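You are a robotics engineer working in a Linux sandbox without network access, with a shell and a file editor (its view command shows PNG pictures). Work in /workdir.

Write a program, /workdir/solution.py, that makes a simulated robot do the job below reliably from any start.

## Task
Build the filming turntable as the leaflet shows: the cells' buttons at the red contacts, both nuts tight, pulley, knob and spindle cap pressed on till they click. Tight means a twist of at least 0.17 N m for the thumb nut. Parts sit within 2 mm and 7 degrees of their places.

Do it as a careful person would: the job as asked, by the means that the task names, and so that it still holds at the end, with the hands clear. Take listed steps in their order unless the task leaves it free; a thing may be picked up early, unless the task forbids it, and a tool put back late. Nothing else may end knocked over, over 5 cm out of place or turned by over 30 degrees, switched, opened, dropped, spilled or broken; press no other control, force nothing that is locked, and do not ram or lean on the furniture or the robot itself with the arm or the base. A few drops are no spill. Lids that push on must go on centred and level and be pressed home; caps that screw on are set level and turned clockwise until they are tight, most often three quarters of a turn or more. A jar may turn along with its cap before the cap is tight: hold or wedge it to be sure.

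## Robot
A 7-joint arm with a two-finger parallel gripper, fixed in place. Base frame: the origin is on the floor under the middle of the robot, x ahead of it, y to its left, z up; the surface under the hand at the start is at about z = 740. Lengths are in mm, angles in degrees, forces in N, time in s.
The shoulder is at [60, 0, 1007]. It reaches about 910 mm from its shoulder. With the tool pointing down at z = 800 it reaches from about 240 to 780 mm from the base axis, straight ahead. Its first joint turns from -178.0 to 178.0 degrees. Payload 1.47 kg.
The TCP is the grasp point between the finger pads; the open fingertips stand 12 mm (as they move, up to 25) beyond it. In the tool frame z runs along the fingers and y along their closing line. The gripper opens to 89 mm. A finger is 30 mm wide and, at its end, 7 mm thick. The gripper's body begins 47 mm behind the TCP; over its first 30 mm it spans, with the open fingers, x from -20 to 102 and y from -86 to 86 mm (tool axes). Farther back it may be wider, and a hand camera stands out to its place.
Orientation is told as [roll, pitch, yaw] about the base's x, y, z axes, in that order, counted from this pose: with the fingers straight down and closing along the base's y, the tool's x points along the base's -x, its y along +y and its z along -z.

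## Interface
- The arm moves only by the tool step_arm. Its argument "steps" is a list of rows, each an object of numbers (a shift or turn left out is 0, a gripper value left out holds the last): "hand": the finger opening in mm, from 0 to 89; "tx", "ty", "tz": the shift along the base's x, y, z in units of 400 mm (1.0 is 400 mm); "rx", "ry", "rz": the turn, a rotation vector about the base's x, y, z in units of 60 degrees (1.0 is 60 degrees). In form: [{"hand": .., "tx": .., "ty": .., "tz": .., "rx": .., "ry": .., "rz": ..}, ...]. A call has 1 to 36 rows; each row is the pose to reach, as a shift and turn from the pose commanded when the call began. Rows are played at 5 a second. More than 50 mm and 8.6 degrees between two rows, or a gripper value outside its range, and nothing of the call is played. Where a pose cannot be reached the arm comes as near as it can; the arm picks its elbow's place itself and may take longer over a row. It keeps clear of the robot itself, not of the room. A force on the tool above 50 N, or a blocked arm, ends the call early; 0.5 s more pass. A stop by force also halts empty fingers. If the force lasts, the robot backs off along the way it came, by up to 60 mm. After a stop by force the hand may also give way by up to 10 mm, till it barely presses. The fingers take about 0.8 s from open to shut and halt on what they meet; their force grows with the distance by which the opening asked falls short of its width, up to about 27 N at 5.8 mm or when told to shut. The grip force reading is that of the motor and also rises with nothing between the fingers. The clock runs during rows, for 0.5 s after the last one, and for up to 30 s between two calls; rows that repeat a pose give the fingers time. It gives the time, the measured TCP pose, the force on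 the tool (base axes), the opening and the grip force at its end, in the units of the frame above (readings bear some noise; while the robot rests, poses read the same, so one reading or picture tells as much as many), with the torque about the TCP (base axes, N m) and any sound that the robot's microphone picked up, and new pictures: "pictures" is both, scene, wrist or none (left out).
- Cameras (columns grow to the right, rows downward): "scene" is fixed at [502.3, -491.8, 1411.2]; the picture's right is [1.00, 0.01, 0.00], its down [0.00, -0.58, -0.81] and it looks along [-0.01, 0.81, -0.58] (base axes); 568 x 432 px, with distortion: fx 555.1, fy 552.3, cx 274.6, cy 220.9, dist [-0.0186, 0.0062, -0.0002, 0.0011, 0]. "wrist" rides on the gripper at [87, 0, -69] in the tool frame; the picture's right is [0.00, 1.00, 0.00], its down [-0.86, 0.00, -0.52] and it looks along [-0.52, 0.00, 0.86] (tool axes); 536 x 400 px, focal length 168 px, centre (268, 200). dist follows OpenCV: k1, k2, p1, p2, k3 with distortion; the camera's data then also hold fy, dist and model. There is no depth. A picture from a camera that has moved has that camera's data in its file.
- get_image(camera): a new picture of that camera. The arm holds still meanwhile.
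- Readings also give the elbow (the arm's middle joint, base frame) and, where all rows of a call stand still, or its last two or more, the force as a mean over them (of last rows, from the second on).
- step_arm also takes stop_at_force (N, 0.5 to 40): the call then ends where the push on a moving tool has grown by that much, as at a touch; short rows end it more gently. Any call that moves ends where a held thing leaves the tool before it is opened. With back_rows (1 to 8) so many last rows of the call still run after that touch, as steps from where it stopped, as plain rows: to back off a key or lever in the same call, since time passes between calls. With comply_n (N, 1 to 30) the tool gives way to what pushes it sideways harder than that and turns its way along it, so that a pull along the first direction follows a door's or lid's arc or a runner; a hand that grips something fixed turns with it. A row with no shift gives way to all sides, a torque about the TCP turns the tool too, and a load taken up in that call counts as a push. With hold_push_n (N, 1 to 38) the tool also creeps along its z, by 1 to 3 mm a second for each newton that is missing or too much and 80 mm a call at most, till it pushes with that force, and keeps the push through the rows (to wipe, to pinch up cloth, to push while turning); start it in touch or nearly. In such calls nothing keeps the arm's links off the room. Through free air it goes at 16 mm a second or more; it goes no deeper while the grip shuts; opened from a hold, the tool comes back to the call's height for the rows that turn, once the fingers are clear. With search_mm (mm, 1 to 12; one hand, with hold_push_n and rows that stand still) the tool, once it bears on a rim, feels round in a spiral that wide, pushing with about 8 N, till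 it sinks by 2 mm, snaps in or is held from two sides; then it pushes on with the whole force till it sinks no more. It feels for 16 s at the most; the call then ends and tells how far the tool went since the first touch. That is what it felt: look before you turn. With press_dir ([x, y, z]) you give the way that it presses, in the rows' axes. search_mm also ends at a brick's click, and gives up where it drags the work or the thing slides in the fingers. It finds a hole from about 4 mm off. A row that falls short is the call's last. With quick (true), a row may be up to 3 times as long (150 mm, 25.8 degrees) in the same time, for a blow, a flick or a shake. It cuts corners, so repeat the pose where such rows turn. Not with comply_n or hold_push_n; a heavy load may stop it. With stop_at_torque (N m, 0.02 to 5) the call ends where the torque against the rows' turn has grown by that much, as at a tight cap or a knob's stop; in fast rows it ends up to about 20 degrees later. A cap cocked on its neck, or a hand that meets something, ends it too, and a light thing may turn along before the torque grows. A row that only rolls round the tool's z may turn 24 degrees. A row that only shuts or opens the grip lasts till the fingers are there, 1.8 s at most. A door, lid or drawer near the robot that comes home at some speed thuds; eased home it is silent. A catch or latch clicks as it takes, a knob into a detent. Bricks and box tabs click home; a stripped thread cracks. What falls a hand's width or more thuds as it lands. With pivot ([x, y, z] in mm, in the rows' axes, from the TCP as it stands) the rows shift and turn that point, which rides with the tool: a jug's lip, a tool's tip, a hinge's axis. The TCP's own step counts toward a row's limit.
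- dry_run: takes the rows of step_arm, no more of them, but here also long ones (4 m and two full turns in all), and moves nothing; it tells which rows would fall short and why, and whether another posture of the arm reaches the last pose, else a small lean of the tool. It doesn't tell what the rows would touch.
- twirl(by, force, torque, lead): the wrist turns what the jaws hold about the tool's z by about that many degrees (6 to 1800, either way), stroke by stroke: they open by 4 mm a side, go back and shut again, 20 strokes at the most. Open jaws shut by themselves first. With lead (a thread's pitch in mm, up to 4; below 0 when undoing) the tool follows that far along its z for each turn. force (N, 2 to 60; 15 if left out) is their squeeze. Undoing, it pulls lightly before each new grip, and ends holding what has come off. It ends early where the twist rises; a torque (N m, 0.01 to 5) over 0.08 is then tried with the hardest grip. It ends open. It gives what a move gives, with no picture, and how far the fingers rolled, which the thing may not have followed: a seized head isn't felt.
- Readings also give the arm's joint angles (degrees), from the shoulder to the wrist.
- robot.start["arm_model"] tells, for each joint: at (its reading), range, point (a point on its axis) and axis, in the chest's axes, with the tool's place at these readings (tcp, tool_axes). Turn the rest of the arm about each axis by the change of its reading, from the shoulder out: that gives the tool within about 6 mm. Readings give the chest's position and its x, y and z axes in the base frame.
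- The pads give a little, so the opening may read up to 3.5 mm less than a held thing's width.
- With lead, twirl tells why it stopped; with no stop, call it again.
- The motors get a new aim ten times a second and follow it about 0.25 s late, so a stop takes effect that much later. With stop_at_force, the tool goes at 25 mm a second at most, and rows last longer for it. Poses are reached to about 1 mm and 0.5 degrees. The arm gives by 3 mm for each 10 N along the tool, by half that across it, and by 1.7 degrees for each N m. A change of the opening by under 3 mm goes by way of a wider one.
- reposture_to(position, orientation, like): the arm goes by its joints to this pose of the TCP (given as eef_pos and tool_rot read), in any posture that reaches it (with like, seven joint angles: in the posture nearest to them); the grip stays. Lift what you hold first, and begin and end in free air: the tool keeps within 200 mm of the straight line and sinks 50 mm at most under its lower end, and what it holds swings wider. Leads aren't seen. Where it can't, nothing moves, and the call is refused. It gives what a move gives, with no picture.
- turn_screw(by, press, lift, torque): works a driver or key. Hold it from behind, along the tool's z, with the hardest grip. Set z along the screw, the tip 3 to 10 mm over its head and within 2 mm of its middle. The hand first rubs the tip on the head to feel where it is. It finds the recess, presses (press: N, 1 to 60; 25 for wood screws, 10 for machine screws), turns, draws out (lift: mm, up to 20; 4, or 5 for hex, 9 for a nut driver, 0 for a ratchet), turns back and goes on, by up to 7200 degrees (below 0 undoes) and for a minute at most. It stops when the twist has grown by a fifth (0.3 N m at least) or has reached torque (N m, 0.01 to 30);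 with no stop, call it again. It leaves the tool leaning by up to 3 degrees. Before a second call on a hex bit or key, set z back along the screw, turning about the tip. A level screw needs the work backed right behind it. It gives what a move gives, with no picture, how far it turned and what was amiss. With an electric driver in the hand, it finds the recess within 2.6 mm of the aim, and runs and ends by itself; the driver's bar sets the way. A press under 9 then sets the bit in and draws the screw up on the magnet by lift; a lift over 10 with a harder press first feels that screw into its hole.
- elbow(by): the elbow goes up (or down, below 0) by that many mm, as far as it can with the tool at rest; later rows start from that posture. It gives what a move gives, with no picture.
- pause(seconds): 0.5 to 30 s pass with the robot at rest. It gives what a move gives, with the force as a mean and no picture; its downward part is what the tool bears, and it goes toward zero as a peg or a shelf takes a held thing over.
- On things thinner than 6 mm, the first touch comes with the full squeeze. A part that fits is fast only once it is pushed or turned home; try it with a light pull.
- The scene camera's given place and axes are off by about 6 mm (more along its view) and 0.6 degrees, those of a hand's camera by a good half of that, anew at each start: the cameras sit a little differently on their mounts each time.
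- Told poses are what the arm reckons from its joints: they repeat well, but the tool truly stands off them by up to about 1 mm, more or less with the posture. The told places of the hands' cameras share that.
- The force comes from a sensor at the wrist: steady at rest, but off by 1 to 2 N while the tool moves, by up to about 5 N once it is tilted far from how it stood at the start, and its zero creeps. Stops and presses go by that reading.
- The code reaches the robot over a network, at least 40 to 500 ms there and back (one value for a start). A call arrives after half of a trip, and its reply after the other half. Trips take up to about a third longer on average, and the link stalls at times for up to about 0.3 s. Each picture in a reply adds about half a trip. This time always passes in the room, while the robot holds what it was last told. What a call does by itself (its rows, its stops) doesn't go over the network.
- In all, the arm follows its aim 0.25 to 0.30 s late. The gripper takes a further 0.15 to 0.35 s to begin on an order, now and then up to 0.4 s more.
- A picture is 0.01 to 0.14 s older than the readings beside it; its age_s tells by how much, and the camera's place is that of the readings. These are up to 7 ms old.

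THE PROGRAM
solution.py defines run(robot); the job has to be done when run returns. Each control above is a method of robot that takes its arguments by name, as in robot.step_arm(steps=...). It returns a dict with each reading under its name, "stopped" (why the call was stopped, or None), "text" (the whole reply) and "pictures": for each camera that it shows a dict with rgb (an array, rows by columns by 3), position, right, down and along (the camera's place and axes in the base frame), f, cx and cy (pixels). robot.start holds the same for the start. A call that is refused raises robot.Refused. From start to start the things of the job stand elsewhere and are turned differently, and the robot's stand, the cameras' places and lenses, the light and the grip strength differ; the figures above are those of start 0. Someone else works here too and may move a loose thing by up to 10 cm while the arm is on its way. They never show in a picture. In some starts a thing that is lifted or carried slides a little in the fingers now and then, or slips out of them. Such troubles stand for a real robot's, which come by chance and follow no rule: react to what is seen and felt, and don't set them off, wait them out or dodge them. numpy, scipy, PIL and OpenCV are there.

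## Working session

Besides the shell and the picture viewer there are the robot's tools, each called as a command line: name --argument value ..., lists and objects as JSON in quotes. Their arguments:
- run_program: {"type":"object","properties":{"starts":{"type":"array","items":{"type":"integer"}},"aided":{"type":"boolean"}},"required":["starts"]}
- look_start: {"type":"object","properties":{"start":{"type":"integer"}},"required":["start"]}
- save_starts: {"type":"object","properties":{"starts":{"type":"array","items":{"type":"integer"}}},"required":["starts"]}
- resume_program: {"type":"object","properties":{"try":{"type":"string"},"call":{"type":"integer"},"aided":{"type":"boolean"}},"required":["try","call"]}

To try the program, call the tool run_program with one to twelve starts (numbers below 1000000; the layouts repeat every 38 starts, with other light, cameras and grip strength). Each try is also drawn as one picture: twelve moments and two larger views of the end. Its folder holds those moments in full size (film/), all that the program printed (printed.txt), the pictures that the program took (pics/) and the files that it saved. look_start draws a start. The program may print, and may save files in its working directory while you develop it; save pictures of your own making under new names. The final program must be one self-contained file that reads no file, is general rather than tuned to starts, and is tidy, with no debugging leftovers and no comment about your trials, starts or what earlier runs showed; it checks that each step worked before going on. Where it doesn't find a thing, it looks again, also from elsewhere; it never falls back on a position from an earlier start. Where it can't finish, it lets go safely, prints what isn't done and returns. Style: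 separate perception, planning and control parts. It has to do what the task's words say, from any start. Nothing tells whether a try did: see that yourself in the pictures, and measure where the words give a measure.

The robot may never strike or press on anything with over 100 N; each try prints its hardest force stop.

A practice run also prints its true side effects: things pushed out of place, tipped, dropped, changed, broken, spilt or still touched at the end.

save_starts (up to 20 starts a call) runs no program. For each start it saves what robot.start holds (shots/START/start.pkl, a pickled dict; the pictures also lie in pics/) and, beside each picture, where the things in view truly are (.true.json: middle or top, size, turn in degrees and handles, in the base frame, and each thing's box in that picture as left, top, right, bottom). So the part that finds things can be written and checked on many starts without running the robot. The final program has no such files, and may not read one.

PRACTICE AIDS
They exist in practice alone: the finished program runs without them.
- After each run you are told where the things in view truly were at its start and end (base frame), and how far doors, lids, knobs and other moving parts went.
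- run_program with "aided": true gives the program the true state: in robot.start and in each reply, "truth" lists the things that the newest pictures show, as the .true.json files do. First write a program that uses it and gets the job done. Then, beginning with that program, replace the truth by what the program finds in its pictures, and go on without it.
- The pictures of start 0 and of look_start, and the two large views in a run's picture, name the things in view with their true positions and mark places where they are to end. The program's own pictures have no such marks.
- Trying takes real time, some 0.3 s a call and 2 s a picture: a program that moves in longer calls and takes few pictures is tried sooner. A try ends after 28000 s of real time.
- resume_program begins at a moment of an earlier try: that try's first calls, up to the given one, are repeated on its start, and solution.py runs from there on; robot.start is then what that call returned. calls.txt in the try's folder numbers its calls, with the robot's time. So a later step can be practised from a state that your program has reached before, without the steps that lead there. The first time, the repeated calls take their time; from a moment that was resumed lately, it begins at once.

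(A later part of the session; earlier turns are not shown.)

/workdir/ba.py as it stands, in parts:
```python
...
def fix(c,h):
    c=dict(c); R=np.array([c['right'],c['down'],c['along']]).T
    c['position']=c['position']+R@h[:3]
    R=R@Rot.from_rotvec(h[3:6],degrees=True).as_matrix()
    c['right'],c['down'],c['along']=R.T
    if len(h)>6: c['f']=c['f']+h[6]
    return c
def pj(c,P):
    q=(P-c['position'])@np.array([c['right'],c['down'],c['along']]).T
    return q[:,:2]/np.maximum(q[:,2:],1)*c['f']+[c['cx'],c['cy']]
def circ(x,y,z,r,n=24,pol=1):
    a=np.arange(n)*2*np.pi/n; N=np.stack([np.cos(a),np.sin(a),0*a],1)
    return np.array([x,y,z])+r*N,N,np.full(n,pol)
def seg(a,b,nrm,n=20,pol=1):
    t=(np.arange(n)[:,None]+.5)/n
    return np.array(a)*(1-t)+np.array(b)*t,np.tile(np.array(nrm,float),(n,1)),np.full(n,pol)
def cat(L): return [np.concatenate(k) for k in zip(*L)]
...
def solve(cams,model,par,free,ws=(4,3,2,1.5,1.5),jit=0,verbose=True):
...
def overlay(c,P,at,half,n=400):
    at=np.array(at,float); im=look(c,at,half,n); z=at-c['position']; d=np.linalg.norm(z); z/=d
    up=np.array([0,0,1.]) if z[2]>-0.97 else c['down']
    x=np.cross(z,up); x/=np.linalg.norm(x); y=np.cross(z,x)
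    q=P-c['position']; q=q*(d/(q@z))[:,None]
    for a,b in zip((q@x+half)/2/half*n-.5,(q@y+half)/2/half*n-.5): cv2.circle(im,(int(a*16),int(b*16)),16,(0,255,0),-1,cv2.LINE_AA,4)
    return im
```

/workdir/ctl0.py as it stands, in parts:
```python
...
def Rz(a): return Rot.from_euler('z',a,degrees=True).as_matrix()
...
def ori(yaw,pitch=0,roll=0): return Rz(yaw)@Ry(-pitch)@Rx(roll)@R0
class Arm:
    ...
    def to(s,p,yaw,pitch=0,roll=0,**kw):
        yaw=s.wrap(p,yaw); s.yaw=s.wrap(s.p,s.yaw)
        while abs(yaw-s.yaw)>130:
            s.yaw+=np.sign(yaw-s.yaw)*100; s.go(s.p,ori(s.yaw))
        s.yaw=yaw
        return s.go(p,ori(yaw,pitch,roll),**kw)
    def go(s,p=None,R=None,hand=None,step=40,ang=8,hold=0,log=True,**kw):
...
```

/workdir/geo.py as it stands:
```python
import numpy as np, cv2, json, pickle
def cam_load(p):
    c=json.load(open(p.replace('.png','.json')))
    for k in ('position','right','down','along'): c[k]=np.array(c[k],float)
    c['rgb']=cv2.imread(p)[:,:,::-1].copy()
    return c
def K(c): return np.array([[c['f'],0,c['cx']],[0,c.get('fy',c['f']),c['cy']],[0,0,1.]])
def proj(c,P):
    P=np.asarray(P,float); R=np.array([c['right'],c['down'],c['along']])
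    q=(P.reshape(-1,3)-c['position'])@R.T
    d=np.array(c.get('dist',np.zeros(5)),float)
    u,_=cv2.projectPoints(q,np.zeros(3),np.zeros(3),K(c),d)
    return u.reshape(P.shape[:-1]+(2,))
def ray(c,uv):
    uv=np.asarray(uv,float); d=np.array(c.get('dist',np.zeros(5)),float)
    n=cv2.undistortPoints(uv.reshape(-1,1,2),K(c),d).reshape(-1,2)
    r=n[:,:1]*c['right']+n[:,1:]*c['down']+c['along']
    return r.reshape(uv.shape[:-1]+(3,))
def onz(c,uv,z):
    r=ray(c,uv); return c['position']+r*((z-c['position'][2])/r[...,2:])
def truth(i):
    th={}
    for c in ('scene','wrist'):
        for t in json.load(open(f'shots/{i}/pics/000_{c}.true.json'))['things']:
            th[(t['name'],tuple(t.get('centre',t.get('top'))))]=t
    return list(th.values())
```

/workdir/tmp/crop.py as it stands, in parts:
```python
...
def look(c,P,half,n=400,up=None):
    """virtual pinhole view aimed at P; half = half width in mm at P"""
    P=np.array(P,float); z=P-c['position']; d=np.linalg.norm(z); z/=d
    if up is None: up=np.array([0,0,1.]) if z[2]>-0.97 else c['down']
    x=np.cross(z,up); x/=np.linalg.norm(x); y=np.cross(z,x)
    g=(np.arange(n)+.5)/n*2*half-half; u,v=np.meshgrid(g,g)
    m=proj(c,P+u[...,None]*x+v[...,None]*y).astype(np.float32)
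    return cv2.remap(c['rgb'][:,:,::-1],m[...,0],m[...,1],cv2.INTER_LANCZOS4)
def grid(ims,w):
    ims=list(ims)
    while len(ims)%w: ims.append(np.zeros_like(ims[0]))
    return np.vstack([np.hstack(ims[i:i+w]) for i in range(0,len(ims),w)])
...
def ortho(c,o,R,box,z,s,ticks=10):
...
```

View /workdir/tmp/a.png

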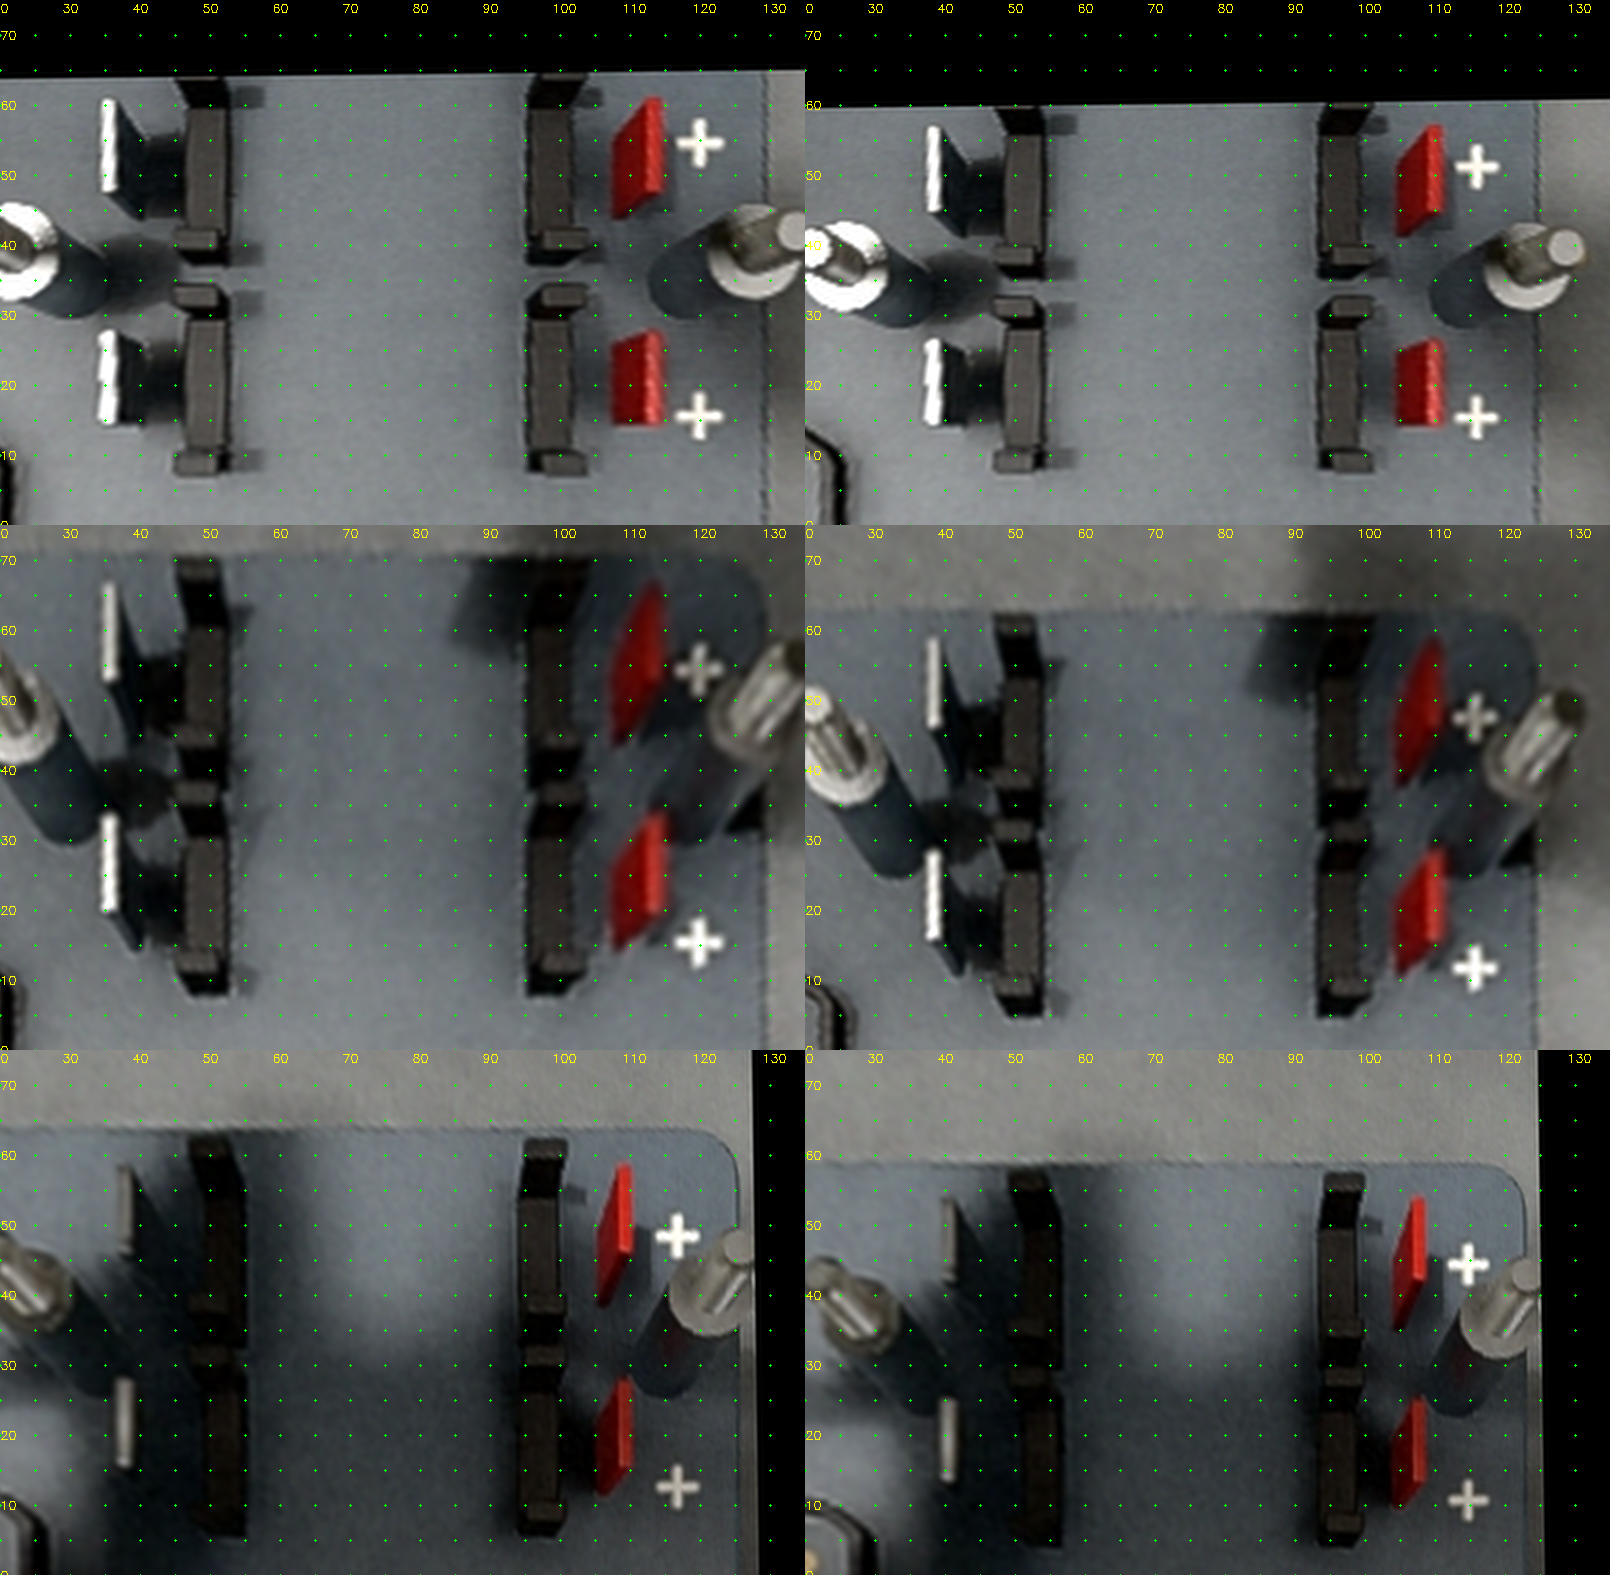

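```bash
cd /workdir; cat > tmp/b3.py <<'E'
import sys; sys.path.insert(0,'.')
from ba import *
D='runs/005_start24/pics/%03d_wrist.png'
par,cs=pickle.load(open('tmp/cal24.pkl','rb'))
p0={k:par[k] for k in ('X','Y','Z','yaw')}; p0.update({'h%d'%k:0 for k in range(7)})
def fc(name,x,y,z,r,pol=1,ws=(2,2,1.5,1.5)):
    print(name,end=' '); solve(cs,lambda p:circ(p['x'],p['y'],p['z'],p['r'],16,pol),dict(p0,x=x,y=y,z=z,r=r),list('xyzr'),ws=ws)
fc('stud L collar',30,35,24,5.5); fc('stud R collar',118,35,24,5.5);fc('stud L tip',30,35,38,2); fc('stud R tip',118,35,38,2)
def rect(p,pol):
    x,y,z,a,b=[p[k] for k in 'xyzab']
    return cat([seg((x-a,y+b,z),(x+a,y+b,z),(0,1,0),2,pol),seg((x-a,y-b,z),(x+a,y-b,z),(0,-1,0),2,pol),seg((x-a,y-b,z),(x-a,y+b,z),(-1,0,0),8,pol),seg((x+a,y-b,z),(x+a,y+b,z),(1,0,0),8,pol)])
for nm,x,y,z,a,b,pol in (('silver',39.5,20.5,17,.8,6,1),('silver',39.5,49.5,17,.8,6,1),('red',108.5,20.5,17,1,6,0),('red',108.5,49.5,17,1,6,0)):
    print(nm,end=' '); solve(cs,lambda p:rect(p,pol),dict(p0,x=x,y=y,z=z,a=a,b=b),list('xyzab'),ws=(1.5,1.5,1,1))
def dd(x,y,z,r,f,pol):
    P,N,q=circ(x,y,z,r,48,pol); k=np.abs(N[:,0])<.6
    return cat([(P[k],N[k],q[k]),seg((x-f,y-6,z),(x-f,y+6,z),(-1,0,0),8,pol),seg((x+f,y-6,z),(x+f,y+6,z),(1,0,0),8,pol)])
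print('pocket out',end=' '); solve(cs,lambda p:dd(p['x'],p['y'],p['z'],p['r'],p['f'],-1),dict(p0,x=9.75,y=0,z=4,r=15.5,f=12.5),list('xyzrf'),ws=(1.5,1.5,1))
print('pocket in',end=' '); solve(cs,lambda p:dd(p['x'],p['y'],p['z'],p['r'],p['f'],1),dict(p0,x=9.75,y=0,z=4,r=13,f=10),list('xyzrf'),ws=(1.5,1.5,1))
h=np.array([par['h%d'%k] for k in range(6)])
allc=[fix(cam_load(D%n),h) for n in (34,35,39,40,44,45,49,50,54,55,59,60,64,65,69,70,74,75,79,80,84,25,27,28,13,14,16)]
def near(x,y): return [c for c in allc if np.hypot(*(c['position'][:2]-[x,y]))<130]
def fp(name,x,y,z,r,pol=0,ws=(2.5,2,1.5,1.5),free='XYzr'):
    print(name,len(near(x,y)),end=' '); return solve(near(x,y),lambda p:circ(0,0,p['z'],p['r'],32,pol),dict(p0,X=x,Y=y,Z=740,yaw=0,z=z,r=r),list(free),ws=ws)[0]
fp('pulley',385,195,12,6); fp('bearing',237,315,9,14); fp('bearing hole',237,315,9,4.5,-1)
fp('drive hub',222,412,17,11); fp('drive hole',222,412,17,4.2,-1); fp('drive blue',222,412,8,25.5,1); fp('drive out',222,412,8,28,-1)
fp('idler hub',139,486,14,7); fp('idler hole',139,486,14,2.5,-1); fp('idler orange',139,486,9,11.5,1)
fp('riser',193,539,34,27); fp('platter hub',343,561,15,15,1); fp('platter hole',343,561,15,4.2,-1); fp('platter mat',343,561,4,68,-1)
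fp('knob',313,219,14,11)
ims=[look(allc[i],p,hh,330) for i,p,hh in ((21,[313,219,747],25),(10,[313,219,747],25),(9,[313,219,747],25),(3,[470,60,745],25),(20,[313,219,747],150))]
ims.append(cv2.resize(cv2.imread(D%2)[::-1,::-1],(442,330))[:,50:380])
cv2.imwrite('tmp/a.png',grid(ims,3))
ims=[cv2.imread(D%n) for n in (2,84,86,87,88,89)]
cv2.imwrite('tmp/b.png',grid(ims,3))
E
python3 tmp/b3.py
```

```text
stud L collar n 174 mad 0.184 {'x': 29.93, 'y': 34.63, 'z': 24.97, 'r': 5.62}
stud R collar n 98 mad 0.23 {'x': 117.95, 'y': 34.66, 'z': 24.92, 'r': 5.53}
stud L tip n 196 mad 0.165 {'x': 30.01, 'y': 34.71, 'z': 36.91, 'r': 2.06}
stud R tip n 101 mad 0.327 {'x': 117.96, 'y': 34.68, 'z': 36.97, 'r': 2.03}
silver n 316 mad 0.172 {'x': 39.57, 'y': 20.05, 'z': 17.42, 'a': 0.9, 'b': 5.89}
silver n 237 mad 0.164 {'x': 39.65, 'y': 49.39, 'z': 17.34, 'a': 0.84, 'b': 5.9}
red n 214 mad 0.161 {'x': 108.28, 'y': 20.12, 'z': 17.49, 'a': 0.96, 'b': 6.02}
red n 169 mad 0.282 {'x': 108.26, 'y': 49.36, 'z': 17.55, 'a': 0.9, 'b': 5.97}
pocket out n 417 mad 0.206 {'x': 9.65, 'y': 0.02, 'z': 4.78, 'r': 15.38, 'f': 12.79}
pocket in n 386 mad 0.289 {'x': 9.51, 'y': 0.06, 'z': 3.01, 'r': 12.36, 'f': 9.31}
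pulley 7 n 222 mad 0.224 {'X': 384.27, 'Y': 194.17, 'z': 11.31, 'r': 5.49}
bearing 5 n 113 mad 0.188 {'X': 236.77, 'Y': 314.59, 'z': 8.65, 'r': 13.65}
bearing hole 5 n 114 mad 0.149 {'X': 236.84, 'Y': 314.62, 'z': 8.38, 'r': 4.59}
drive hub 9 n 170 mad 0.312 {'X': 221.53, 'Y': 411.71, 'z': 16.08, 'r': 11.77}
drive hole 9 n 190 mad 0.234 {'X': 221.39, 'Y': 411.89, 'z': 16.1, 'r': 4.45}
drive blue 9 n 201 mad 0.282 {'X': 221.56, 'Y': 411.89, 'z': 6.86, 'r': 24.87}
drive out 9 n 142 mad 0.182 {'X': 221.51, 'Y': 411.81, 'z': 7.75, 'r': 28.04}
idler hub 6 n 114 mad 0.295 {'X': 138.68, 'Y': 484.93, 'z': 13.62, 'r': 6.99}
idler hole 6 n 128 mad 0.277 {'X': 138.64, 'Y': 485.41, 'z': 13.24, 'r': 2.95}
idler orange 6 n 134 mad 0.224 {'X': 138.7, 'Y': 485.36, 'z': 8.15, 'r': 11.32}
riser 5 n 107 mad 0.184 {'X': 192.92, 'Y': 538.9, 'z': 32.7, 'r': 26.89}
platter hub 2 n 32 mad 0.116 {'X': 378.82, 'Y': 624.87, 'z': -69.84, 'r': 30.84}
platter hole 2 n 33 mad 0.202 {'X': 1298.17, 'Y': 2259.39, 'z': -2175.32, 'r': 99.04}
platter mat 2 n 28 mad 0.166 {'X': 339.79, 'Y': 555.67, 'z': 10.47, 'r': 64.09}
knob 6 n 18 mad 0.351 {'X': 313.96, 'Y': 218.47, 'z': 12.85, 'r': 10.18}
```

View /workdir/tmp/b.png

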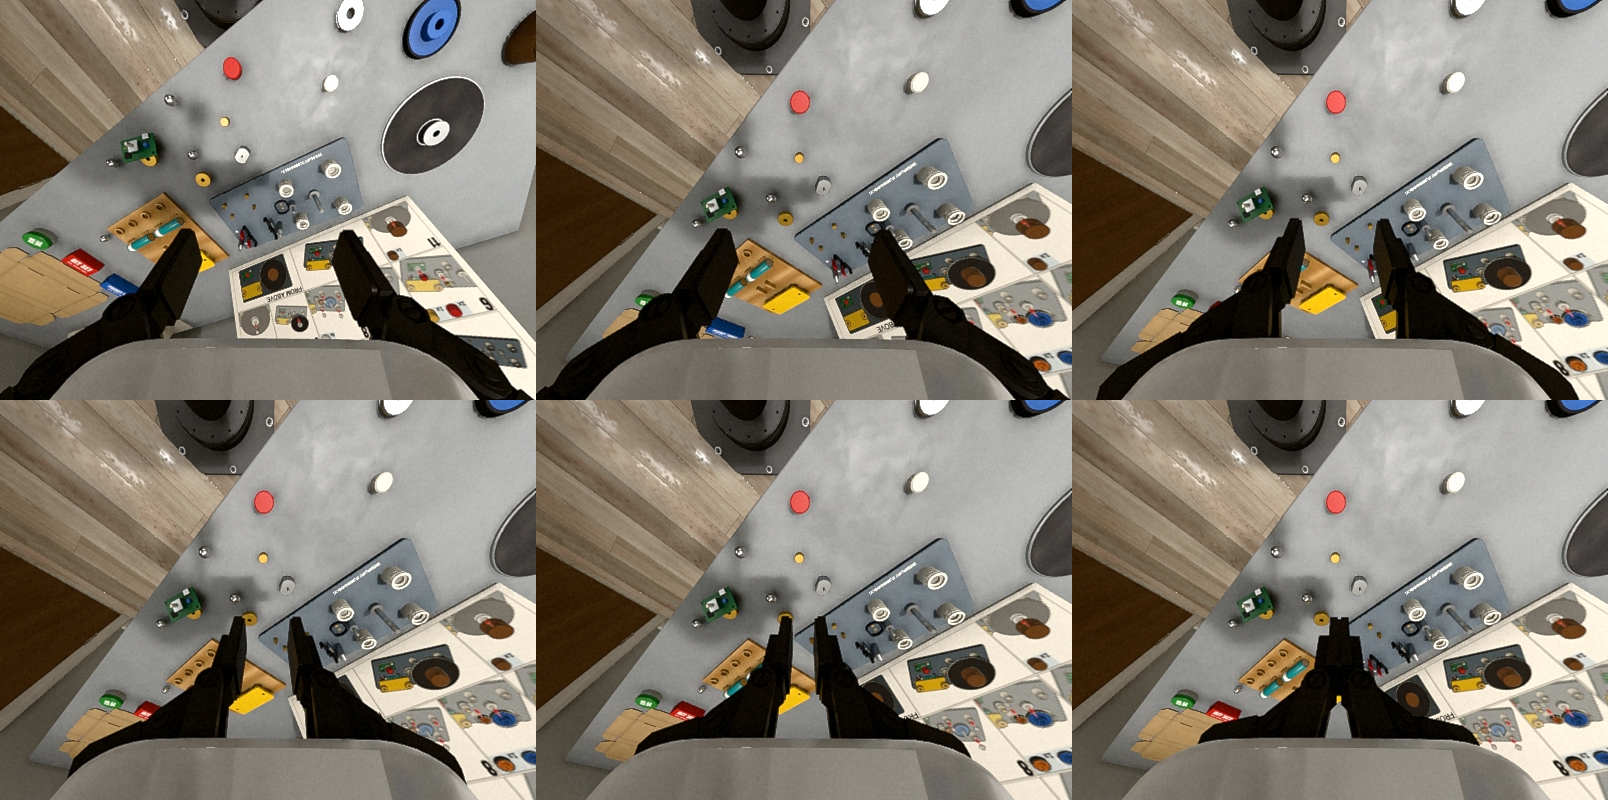

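```bash
cd /workdir; cat > tmp/f1.py <<'E'
import sys; sys.path.insert(0,'.')
from ba import *
D='runs/005_start24/pics/%03d_wrist.png'
par,cs=pickle.load(open('tmp/cal24.pkl','rb'))
h=np.array([par['h%d'%k] for k in range(6)])
Rt=Rot.from_euler('xyz',[.3,0,0],degrees=True).as_matrix()@np.diag([-1.,1,-1]); pt=np.array([400,200,899.9])
ims=[]
for n in (84,85,86,87,88,89):
    c0=cam_load(D%n); c=fix(c0,h)
    if n==84: print(Rt.T@(c0['position']-pt),Rt.T@(c['position']-pt),Rt.T@c0['along'],Rt.T@c['along'])
    R=np.array([Rt[:,1],-Rt[:,2],Rt[:,0]]).T
    c['rgb']=(255*(c['rgb']/255.)**.45).astype(np.uint8)
    ims.append(ortho(c,pt,R,(-62,62,-35,45),15,4.5,5))
cv2.imwrite('tmp/a.png',grid(ims,3))
ims=[look(cam_load(D.replace('wrist','scene')%n),pt+[0,0,20],75,550) for n in (84,87,89)]
ims=[(255*(i/255.)**.5).astype(np.uint8) for i in ims]
cv2.imwrite('tmp/b.png',grid(ims,3))
E
python3 tmp/f1.py
```

```text
[ 87.          -0.43713674 -69.30323882] [ 8.23470998e+01 -7.59934401e-02 -6.69616088e+01] [-5.17300000e-01 -7.80988566e-04  8.55807642e-01] [-0.51530543  0.00205851  0.85700787]
```

View /workdir/tmp/a.png

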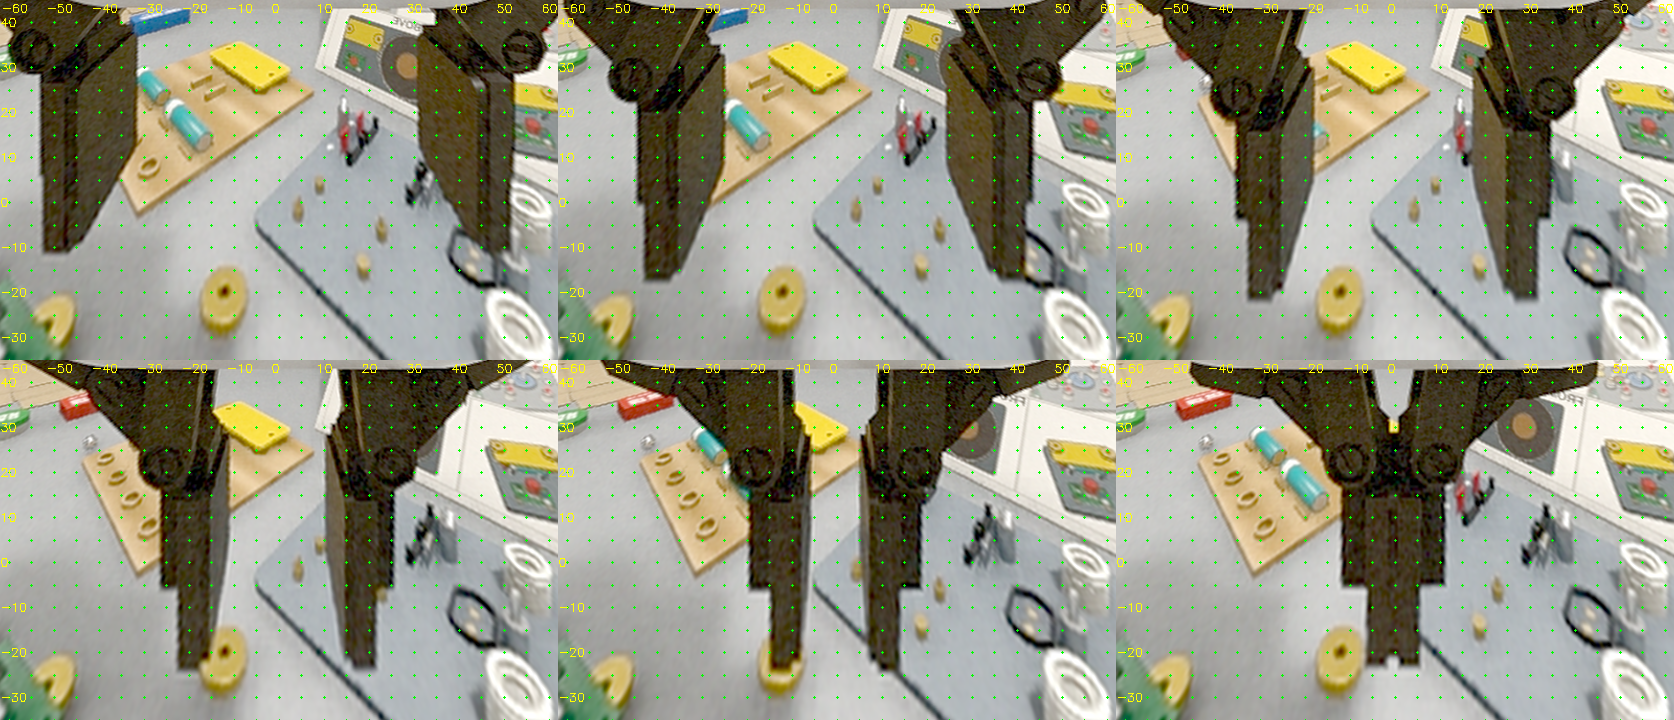

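```bash
cd /workdir; cat > tmp/c1.py <<'E'
import sys; sys.path.insert(0,'.')
from ba import *
for i in (24,62,0,3,6,10,13,17,18,23,28):
    try: c=cam_load(f'shots/{i}/pics/000_scene.png'); print(i,c['position'],c['along'],c['f'])
    except Exception as e: pass
D='runs/005_start24/pics/%03d_wrist.png'
par,cs=pickle.load(open('tmp/cal24.pkl','rb'))
h=np.array([par['h%d'%k] for k in range(6)])
c=fix(cam_load(D%2),h)
for nm,uv,z in (('knob',(231,68),754),('cap',(331,83),752),('nut',(203,179),749),('nut2',(149,159),749)): print(nm,onz(c,uv,z))
import glob
allc=[fix(cam_load(f),h) for f in sorted(glob.glob('runs/005_start24/pics/*wrist.png'))]
def near(x,y): return [c for c in allc if np.hypot(*(c['position'][:2]-[x,y]))<150 and c['position'][2]<920]
p0={'h%d'%k:0 for k in range(7)}
def fp(name,x,y,z,r,pol=0,ws=(3,2,1.5,1.5),free='XYzr'):
    print(name,len(near(x,y)),end=' '); return solve(near(x,y),lambda p:circ(0,0,p['z'],p['r'],32,pol),dict(p0,X=x,Y=y,Z=740,yaw=0,z=z,r=r),list(free),ws=ws)[0]
ims=[]
for nm,uv,z,r in (('knob',(231,68),754,10),('cap',(331,83),752,10),('nut',(203,179),749,13)):
    P=onz(c,uv,z); p=fp(nm,P[0],P[1],z-740,r)
    if nm=='nut': fp('nuthole',p['X'],p['Y'],p['z'],3,-1)
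    cc=sorted(near(*P[:2]),key=lambda c:np.linalg.norm(c['position']-P))
    cc=[k for k in cc if 20<pj(k,P[None])[0,1]<330][:4]
    ims+=[overlay(k,circ(p['X'],p['Y'],740+p['z'],p['r'])[0],P-[0,0,5],22,250) for k in cc]
cv2.imwrite('tmp/a.png',grid(ims,6))
E
python3 tmp/c1.py
```

```text
24 [ 733.1 -593.4 1069.7] [-0.3448  0.9053 -0.2483] 580.7
0 [ 502.3 -491.8 1411.2] [-0.0059  0.814  -0.5809] 555.1
3 [-370.   720.5 1444.4] [ 0.7008 -0.2702 -0.6602] 505.6
6 [-440.1  543.8 1418.5] [ 0.7558 -0.2194 -0.617 ] 542.3
10 [  34.1  384.9 1494. ] [ 0.5234 -0.5228 -0.6729] 568.0
13 [-355.4  281.5 1509.2] [ 0.754   0.0812 -0.6518] 514.7
17 [-315.1  561.7 1456.1] [ 0.7008 -0.2692 -0.6606] 522.9
18 [-293.6  683.  1521.7] [ 0.6072 -0.3397 -0.7182] 490.5
23 [-428.6  439.1 1346.5] [ 0.8316 -0.0842 -0.549 ] 580.7
28 [-314.2  314.5 1599.7] [ 0.6593  0.0578 -0.7496] 573.8
knob [320.66037102 194.52177767 754.        ]
cap [301.51004623 321.4999304  752.        ]
nut [484.43764165 170.4290905  749.        ]
nut2 [471.87459093  83.34220725 749.        ]
knob 6 n 93 mad 0.153 {'X': 320.7, 'Y': 195.6, 'z': 15.89, 'r': 9.65}
cap 12 n 221 mad 0.172 {'X': 301.67, 'Y': 322.18, 'z': 10.74, 'r': 9.08}
nut 17 n 330 mad 0.26 {'X': 484.54, 'Y': 171.14, 'z': 12.3, 'r': 12.26}
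nuthole 17 n 319 mad 0.229 {'X': 484.64, 'Y': 171.1, 'z': 12.15, 'r': 3.38}
```

View /workdir/tmp/a.png

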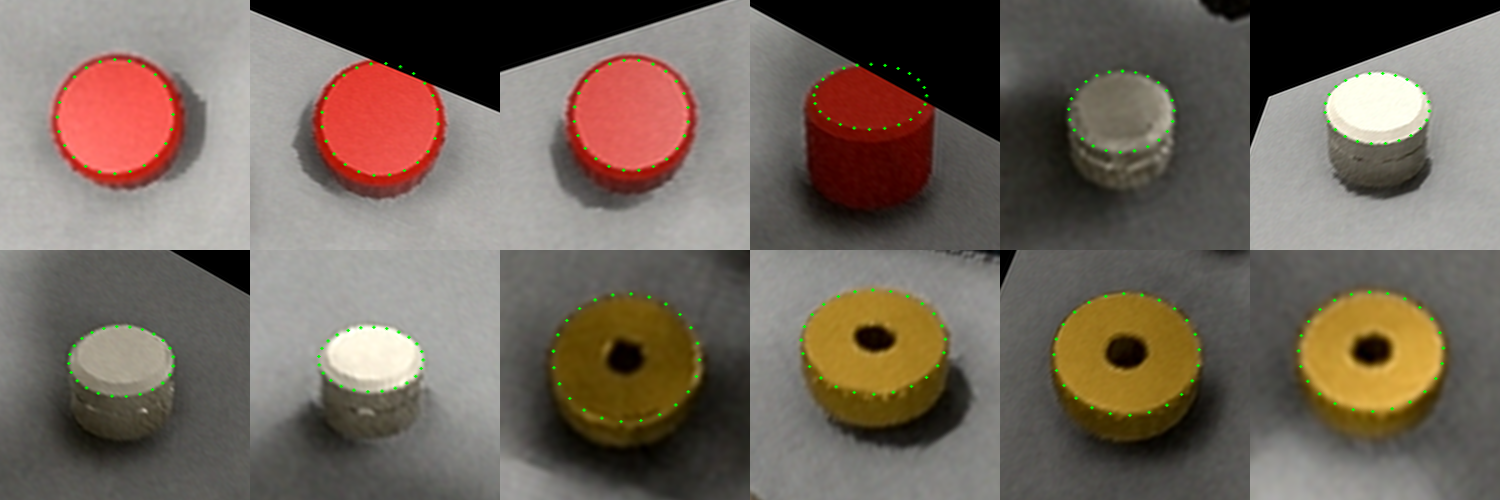

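```bash
cd /workdir; python3 -c "
from geo import *
import pickle
from ba import fix
par,cs=pickle.load(open('tmp/cal24.pkl','rb'))
h=np.array([par['h%d'%k] for k in range(6)])
c=fix(cam_load('runs/005_start24/pics/002_wrist.png'),h)
print(onz(c,[[229,271],[412,197]],740))
"
cat ctl0.py > solution.py; cat >> solution.py <<'E'
def tip(w): return np.interp(w,[0,15,30,50,70,89],[22.8,23.5,23.3,21.5,17.5,11.3])
def run(robot):
    a=Arm(robot)
    o=robot.reposture_to(position=[400,200,980],orientation=[0,0,0],like=[30,0,0,110,0,70,-150])
    a.p=np.array([400,200,980.]); a.R=ori(0)
    W=dict(pictures='wrist',hold=2)
    print(robot.elbow(by=60)['text'])
    a.to([320,400,800],0)
    for w in (89,70,50,30,15,5):
        a.go([320,400,740+tip(w)+6],hand=w,hold=4)
        a.go([320,400,740+tip(w)-3],step=1,stop_at_force=4)
        o=robot.pause(seconds=0.5); print('rest',o['eef_pos'],o['ft_force'])
        a.go(a.p+[0,0,0],hold=1)
        a.go(a.p+[0,0,10])
    for d in (.2,.2,.3,.5,-.3,-.3,1):
        a.go(a.p+[d,0,0])
    cam=np.array([733.1,-593.4,1069.7]); al=np.array([-0.3448,0.9053,-0.2483])
    z=-al; y=np.cross([0,0,1.],z); y/=np.linalg.norm(y); 
    def show(side=False):
        a.to([450,0,1000],-90)
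        Rs=np.array([np.cross(y,z),y,z]).T
        if Rs[2,0]<0: Rs=Rs@Rz(180)
        a.go([520,-250,1020],ori(-180+0)); 
        a.go(cam+al*300,Rs); a.go(cam+al*200,Rs,pictures='both',hold=2)
        a.go(cam+al*200,Rz(35)@Rs,pictures='scene',hold=2)
        a.go([520,-250,1020],ori(-180)); a.go([450,0,1000],ori(-90)); a.yaw=-90
    for x,yy,d,h,yaw in ((320.7,195.6,22,16,-40),(384.3,194.2,12,12,-40),(301.7,322.2,18,12,-40),(484.6,171.1,26,12,-60),(193,539,54,34,-40)):
        a.to([x,yy,850],yaw,hand=d+16)
        zg=740+tip(d)+(2 if d<50 else 12)
        a.go([x,yy,zg],step=15,**W)
        a.go(hand=0,hold=3,pictures='wrist')
        a.go([x,yy,900],step=20,**W)
        show()
        a.to([x,yy,900],yaw); a.go([x,yy,zg+10],step=25); a.go([x,yy,zg-2],step=2,stop_at_force=4)
        a.go(hand=d+16,hold=3); a.go([x,yy,900])
E
```

```text
[[733.16248853 251.13425741 740.        ]
 [421.64512384 553.53865578 740.        ]]
```

run_program --starts '[24]'

```text
start 24: the program ran to its end; ended at 273 s after 120 calls; force stops 0; side effects: none; picture: runs/006_start24/film.png
truly, at the start (base frame, mm): turntable base middle [496.0, 327.0, 773.0], turned -48.0 degrees; small motor middle [425.0, 229.0, 752.0], turned -107.0 degrees; idler wheel middle [139.0, 486.0, 747.0], turned 162.0 degrees; thrust bearing middle [237.0, 315.0, 744.0], turned 63.0 degrees; drive wheel middle [222.0, 412.0, 748.0], turned -97.0 degrees; steel ball middle [447.0, 151.0, 748.0], turned -142.0 degrees; steel ball middle [496.0, 24.0, 748.0], turned -127.0 degrees; steel ball middle [378.0, 119.0, 748.0], turned 48.0 degrees; steel ball middle [684.0, -26.0, 748.0], turned -142.0 degrees; cell cover middle [712.0, 162.0, 759.0], turned -44.0 degrees;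 control board middle [453.0, 67.0, 759.0], turned -61.0 degrees; turntable platter middle [317.0, 498.0, 747.0], turned -44.0 degrees; walnut riser middle [193.0, 539.0, 757.0], turned -37.0 degrees; drive pulley middle [385.0, 195.0, 746.0], turned 150.0 degrees; teal cell middle [606.0, 114.0, 757.0], turned -44.0 degrees; teal cell middle [666.0, 55.0, 757.0], turned -44.0 degrees
truly, at the end (base frame, mm): turntable base middle [496.0, 327.0, 773.0], turned -48.0 degrees; small motor middle [425.0, 229.0, 752.0], turned -107.0 degrees; idler wheel middle [139.0, 486.0, 747.0], turned 162.0 degrees; thrust bearing middle [237.0, 315.0, 744.0], turned 63.0 degrees; drive wheel middle [222.0, 412.0, 748.0], turned -97.0 degrees; steel ball middle [446.0, 151.0, 748.0], turned -140.0 degrees; steel ball middle [496.0, 24.0, 748.0], turned -127.0 degrees; steel ball middle [378.0, 119.0, 748.0], turned 48.0 degrees; steel ball middle [684.0, -26.0, 748.0], turned -142.0 degrees; cell cover middle [712.0, 162.0, 759.0], turned -44.0 degrees; control board middle [453.0, 67.0, 759.0], turned -61.0 degrees; turntable platter middle [302.0, 591.0, 747.0], turned -41.0 degrees; walnut riser middle [193.0, 540.0, 757.0], turned -37.0 degrees; drive pulley middle [385.0, 194.0, 746.0], turned 151.0 degrees; teal cell middle [606.0, 114.0, 757.0], turned -44.0 degrees; teal cell middle [666.0, 55.0, 757.0], turned -44.0 degrees
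.1 -412.3 1020. ] err [ 0.2  0.2 -0.4] [0.2  0.08 0.17] F [0.2, -0.1, 0.7] w 53.6 27.7 stop None t 254.2 [-170. -110.   81.  103.   26.  -53.   96.]
go [ 520. -250. 1020.] err [ 31.3 -34.3   0.8] [ -6.92 -22.05  -5.25] F [-0.1, -0.4, -0.1] w 53.6 27.5 stop None t 257.7 [-176.  -58.   89.   72. -103.  -86.  116.]
time: 257.7
eef_pos: [551.3, -284.3, 1020.8]
tool_rot: [6.2, 22.3, 175.9]
ft_force: [-0.1, -0.4, -0.1]
torque: [0.05, 0.01, 0.03]
gripper_width: 53.6
grip_force: 27.5
joint angles: [-175.5, -57.6, 88.9, 71.6, -103.2, -85.7, 116.0]
elbow: [310.0, -33.0, 1165.0]
out of reach, approached as far as the arm can: row 12 (row 12: joint 1 at its end (1 is at the shoulder); short by 16.0 mm and 8.0 degrees)
joints allow a turn about the tool's z of: [60.0, -290.0]
chest position: [-0.1, 0.0, 1007.0]
chest axes: [[1.0, 0.0, 0.0], [0.0, 1.0, 0.0001], [0.0, -0.0001, 1.0]]
go [ 450.    0. 1000.] err [ 0.6  0.5 -0.3] [ 0.1 -0.2  0.1] F [-0.1, 0.2, -0.8] w 53.6 28.0 stop None t 261.2 [-123.  -42.   88.  100. -137.  -84.   49.]
go [193. 539. 900.] err [ 0.4  0.6 -0.5] [0.42 0.04 0.2 ] F [0.4, -0.1, -0.4] w 53.6 27.7 stop None t 265.4 [ -86.  -72.  102.   42. -111.  -95.   93.]
go [193.  539.  782.7] err [-0.3  0.7 -0.7] [0.28 0.03 0.2 ] F [-0.3, 0.1, -0.2] w 53.6 27.5 stop None t 267.1 [ -81.  -78.  108.   56. -110.  -82.   86.]
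go [193.  539.  770.7] err [0.1 0.5 2.6] [0.21 0.09 0.2 ] F [0.1, -0.2, 0.7] w 53.6 28.2 stop stopped in row 6: the force on the tool changed by as much as was asked; the commanded pose now lies on the row's line, as far along as the tool got t 269.4 [ -81.  -79.  108.   56. -109.  -81.   86.]
time: 269.4
eef_pos: [193.1, 539.5, 773.3]
tool_rot: [0.1, 0.2, -39.8]
ft_force: [0.1, -0.2, 0.7]
torque: [-0.04, -0.01, 0.01]
gripper_width: 53.6
grip_force: 28.2
joint angles: [-80.8, -79.3, 108.0, 55.9, -108.9, -81.4, 86.2]
elbow: [63.1, 295.1, 1045.0]
joints allow a turn about the tool's z of: [90.0, -280.0]
chest position: [-0.1, 0.1, 1007.0]
chest axes: [[1.0, 0.0, 0.0], [0.0, 1.0, 0.0], [0.0, 0.0, 1.0]]
stopped in row 6: the force on the tool changed by as much as was asked; the commanded pose now lies on the row's line, as far along as the tool got
go [193.1 539.5 773.3] err [0.  0.1 0. ] [0. 0. 0.] F [-0.1, 0.2, -0.1] w 70.5 0.0 stop None t 271.4 [ -81.  -79.  108.   56. -109.  -81.   86.]
go [193. 539. 900.] err [ 1.2 -0.5  0.2] [-0.06 -0.08 -0.1 ] F [0.1, -0.1, -0.2] w 70.5 0.1 stop None t 273.0 [ -86.  -72.  101.   41. -110.  -96.   93.]
```

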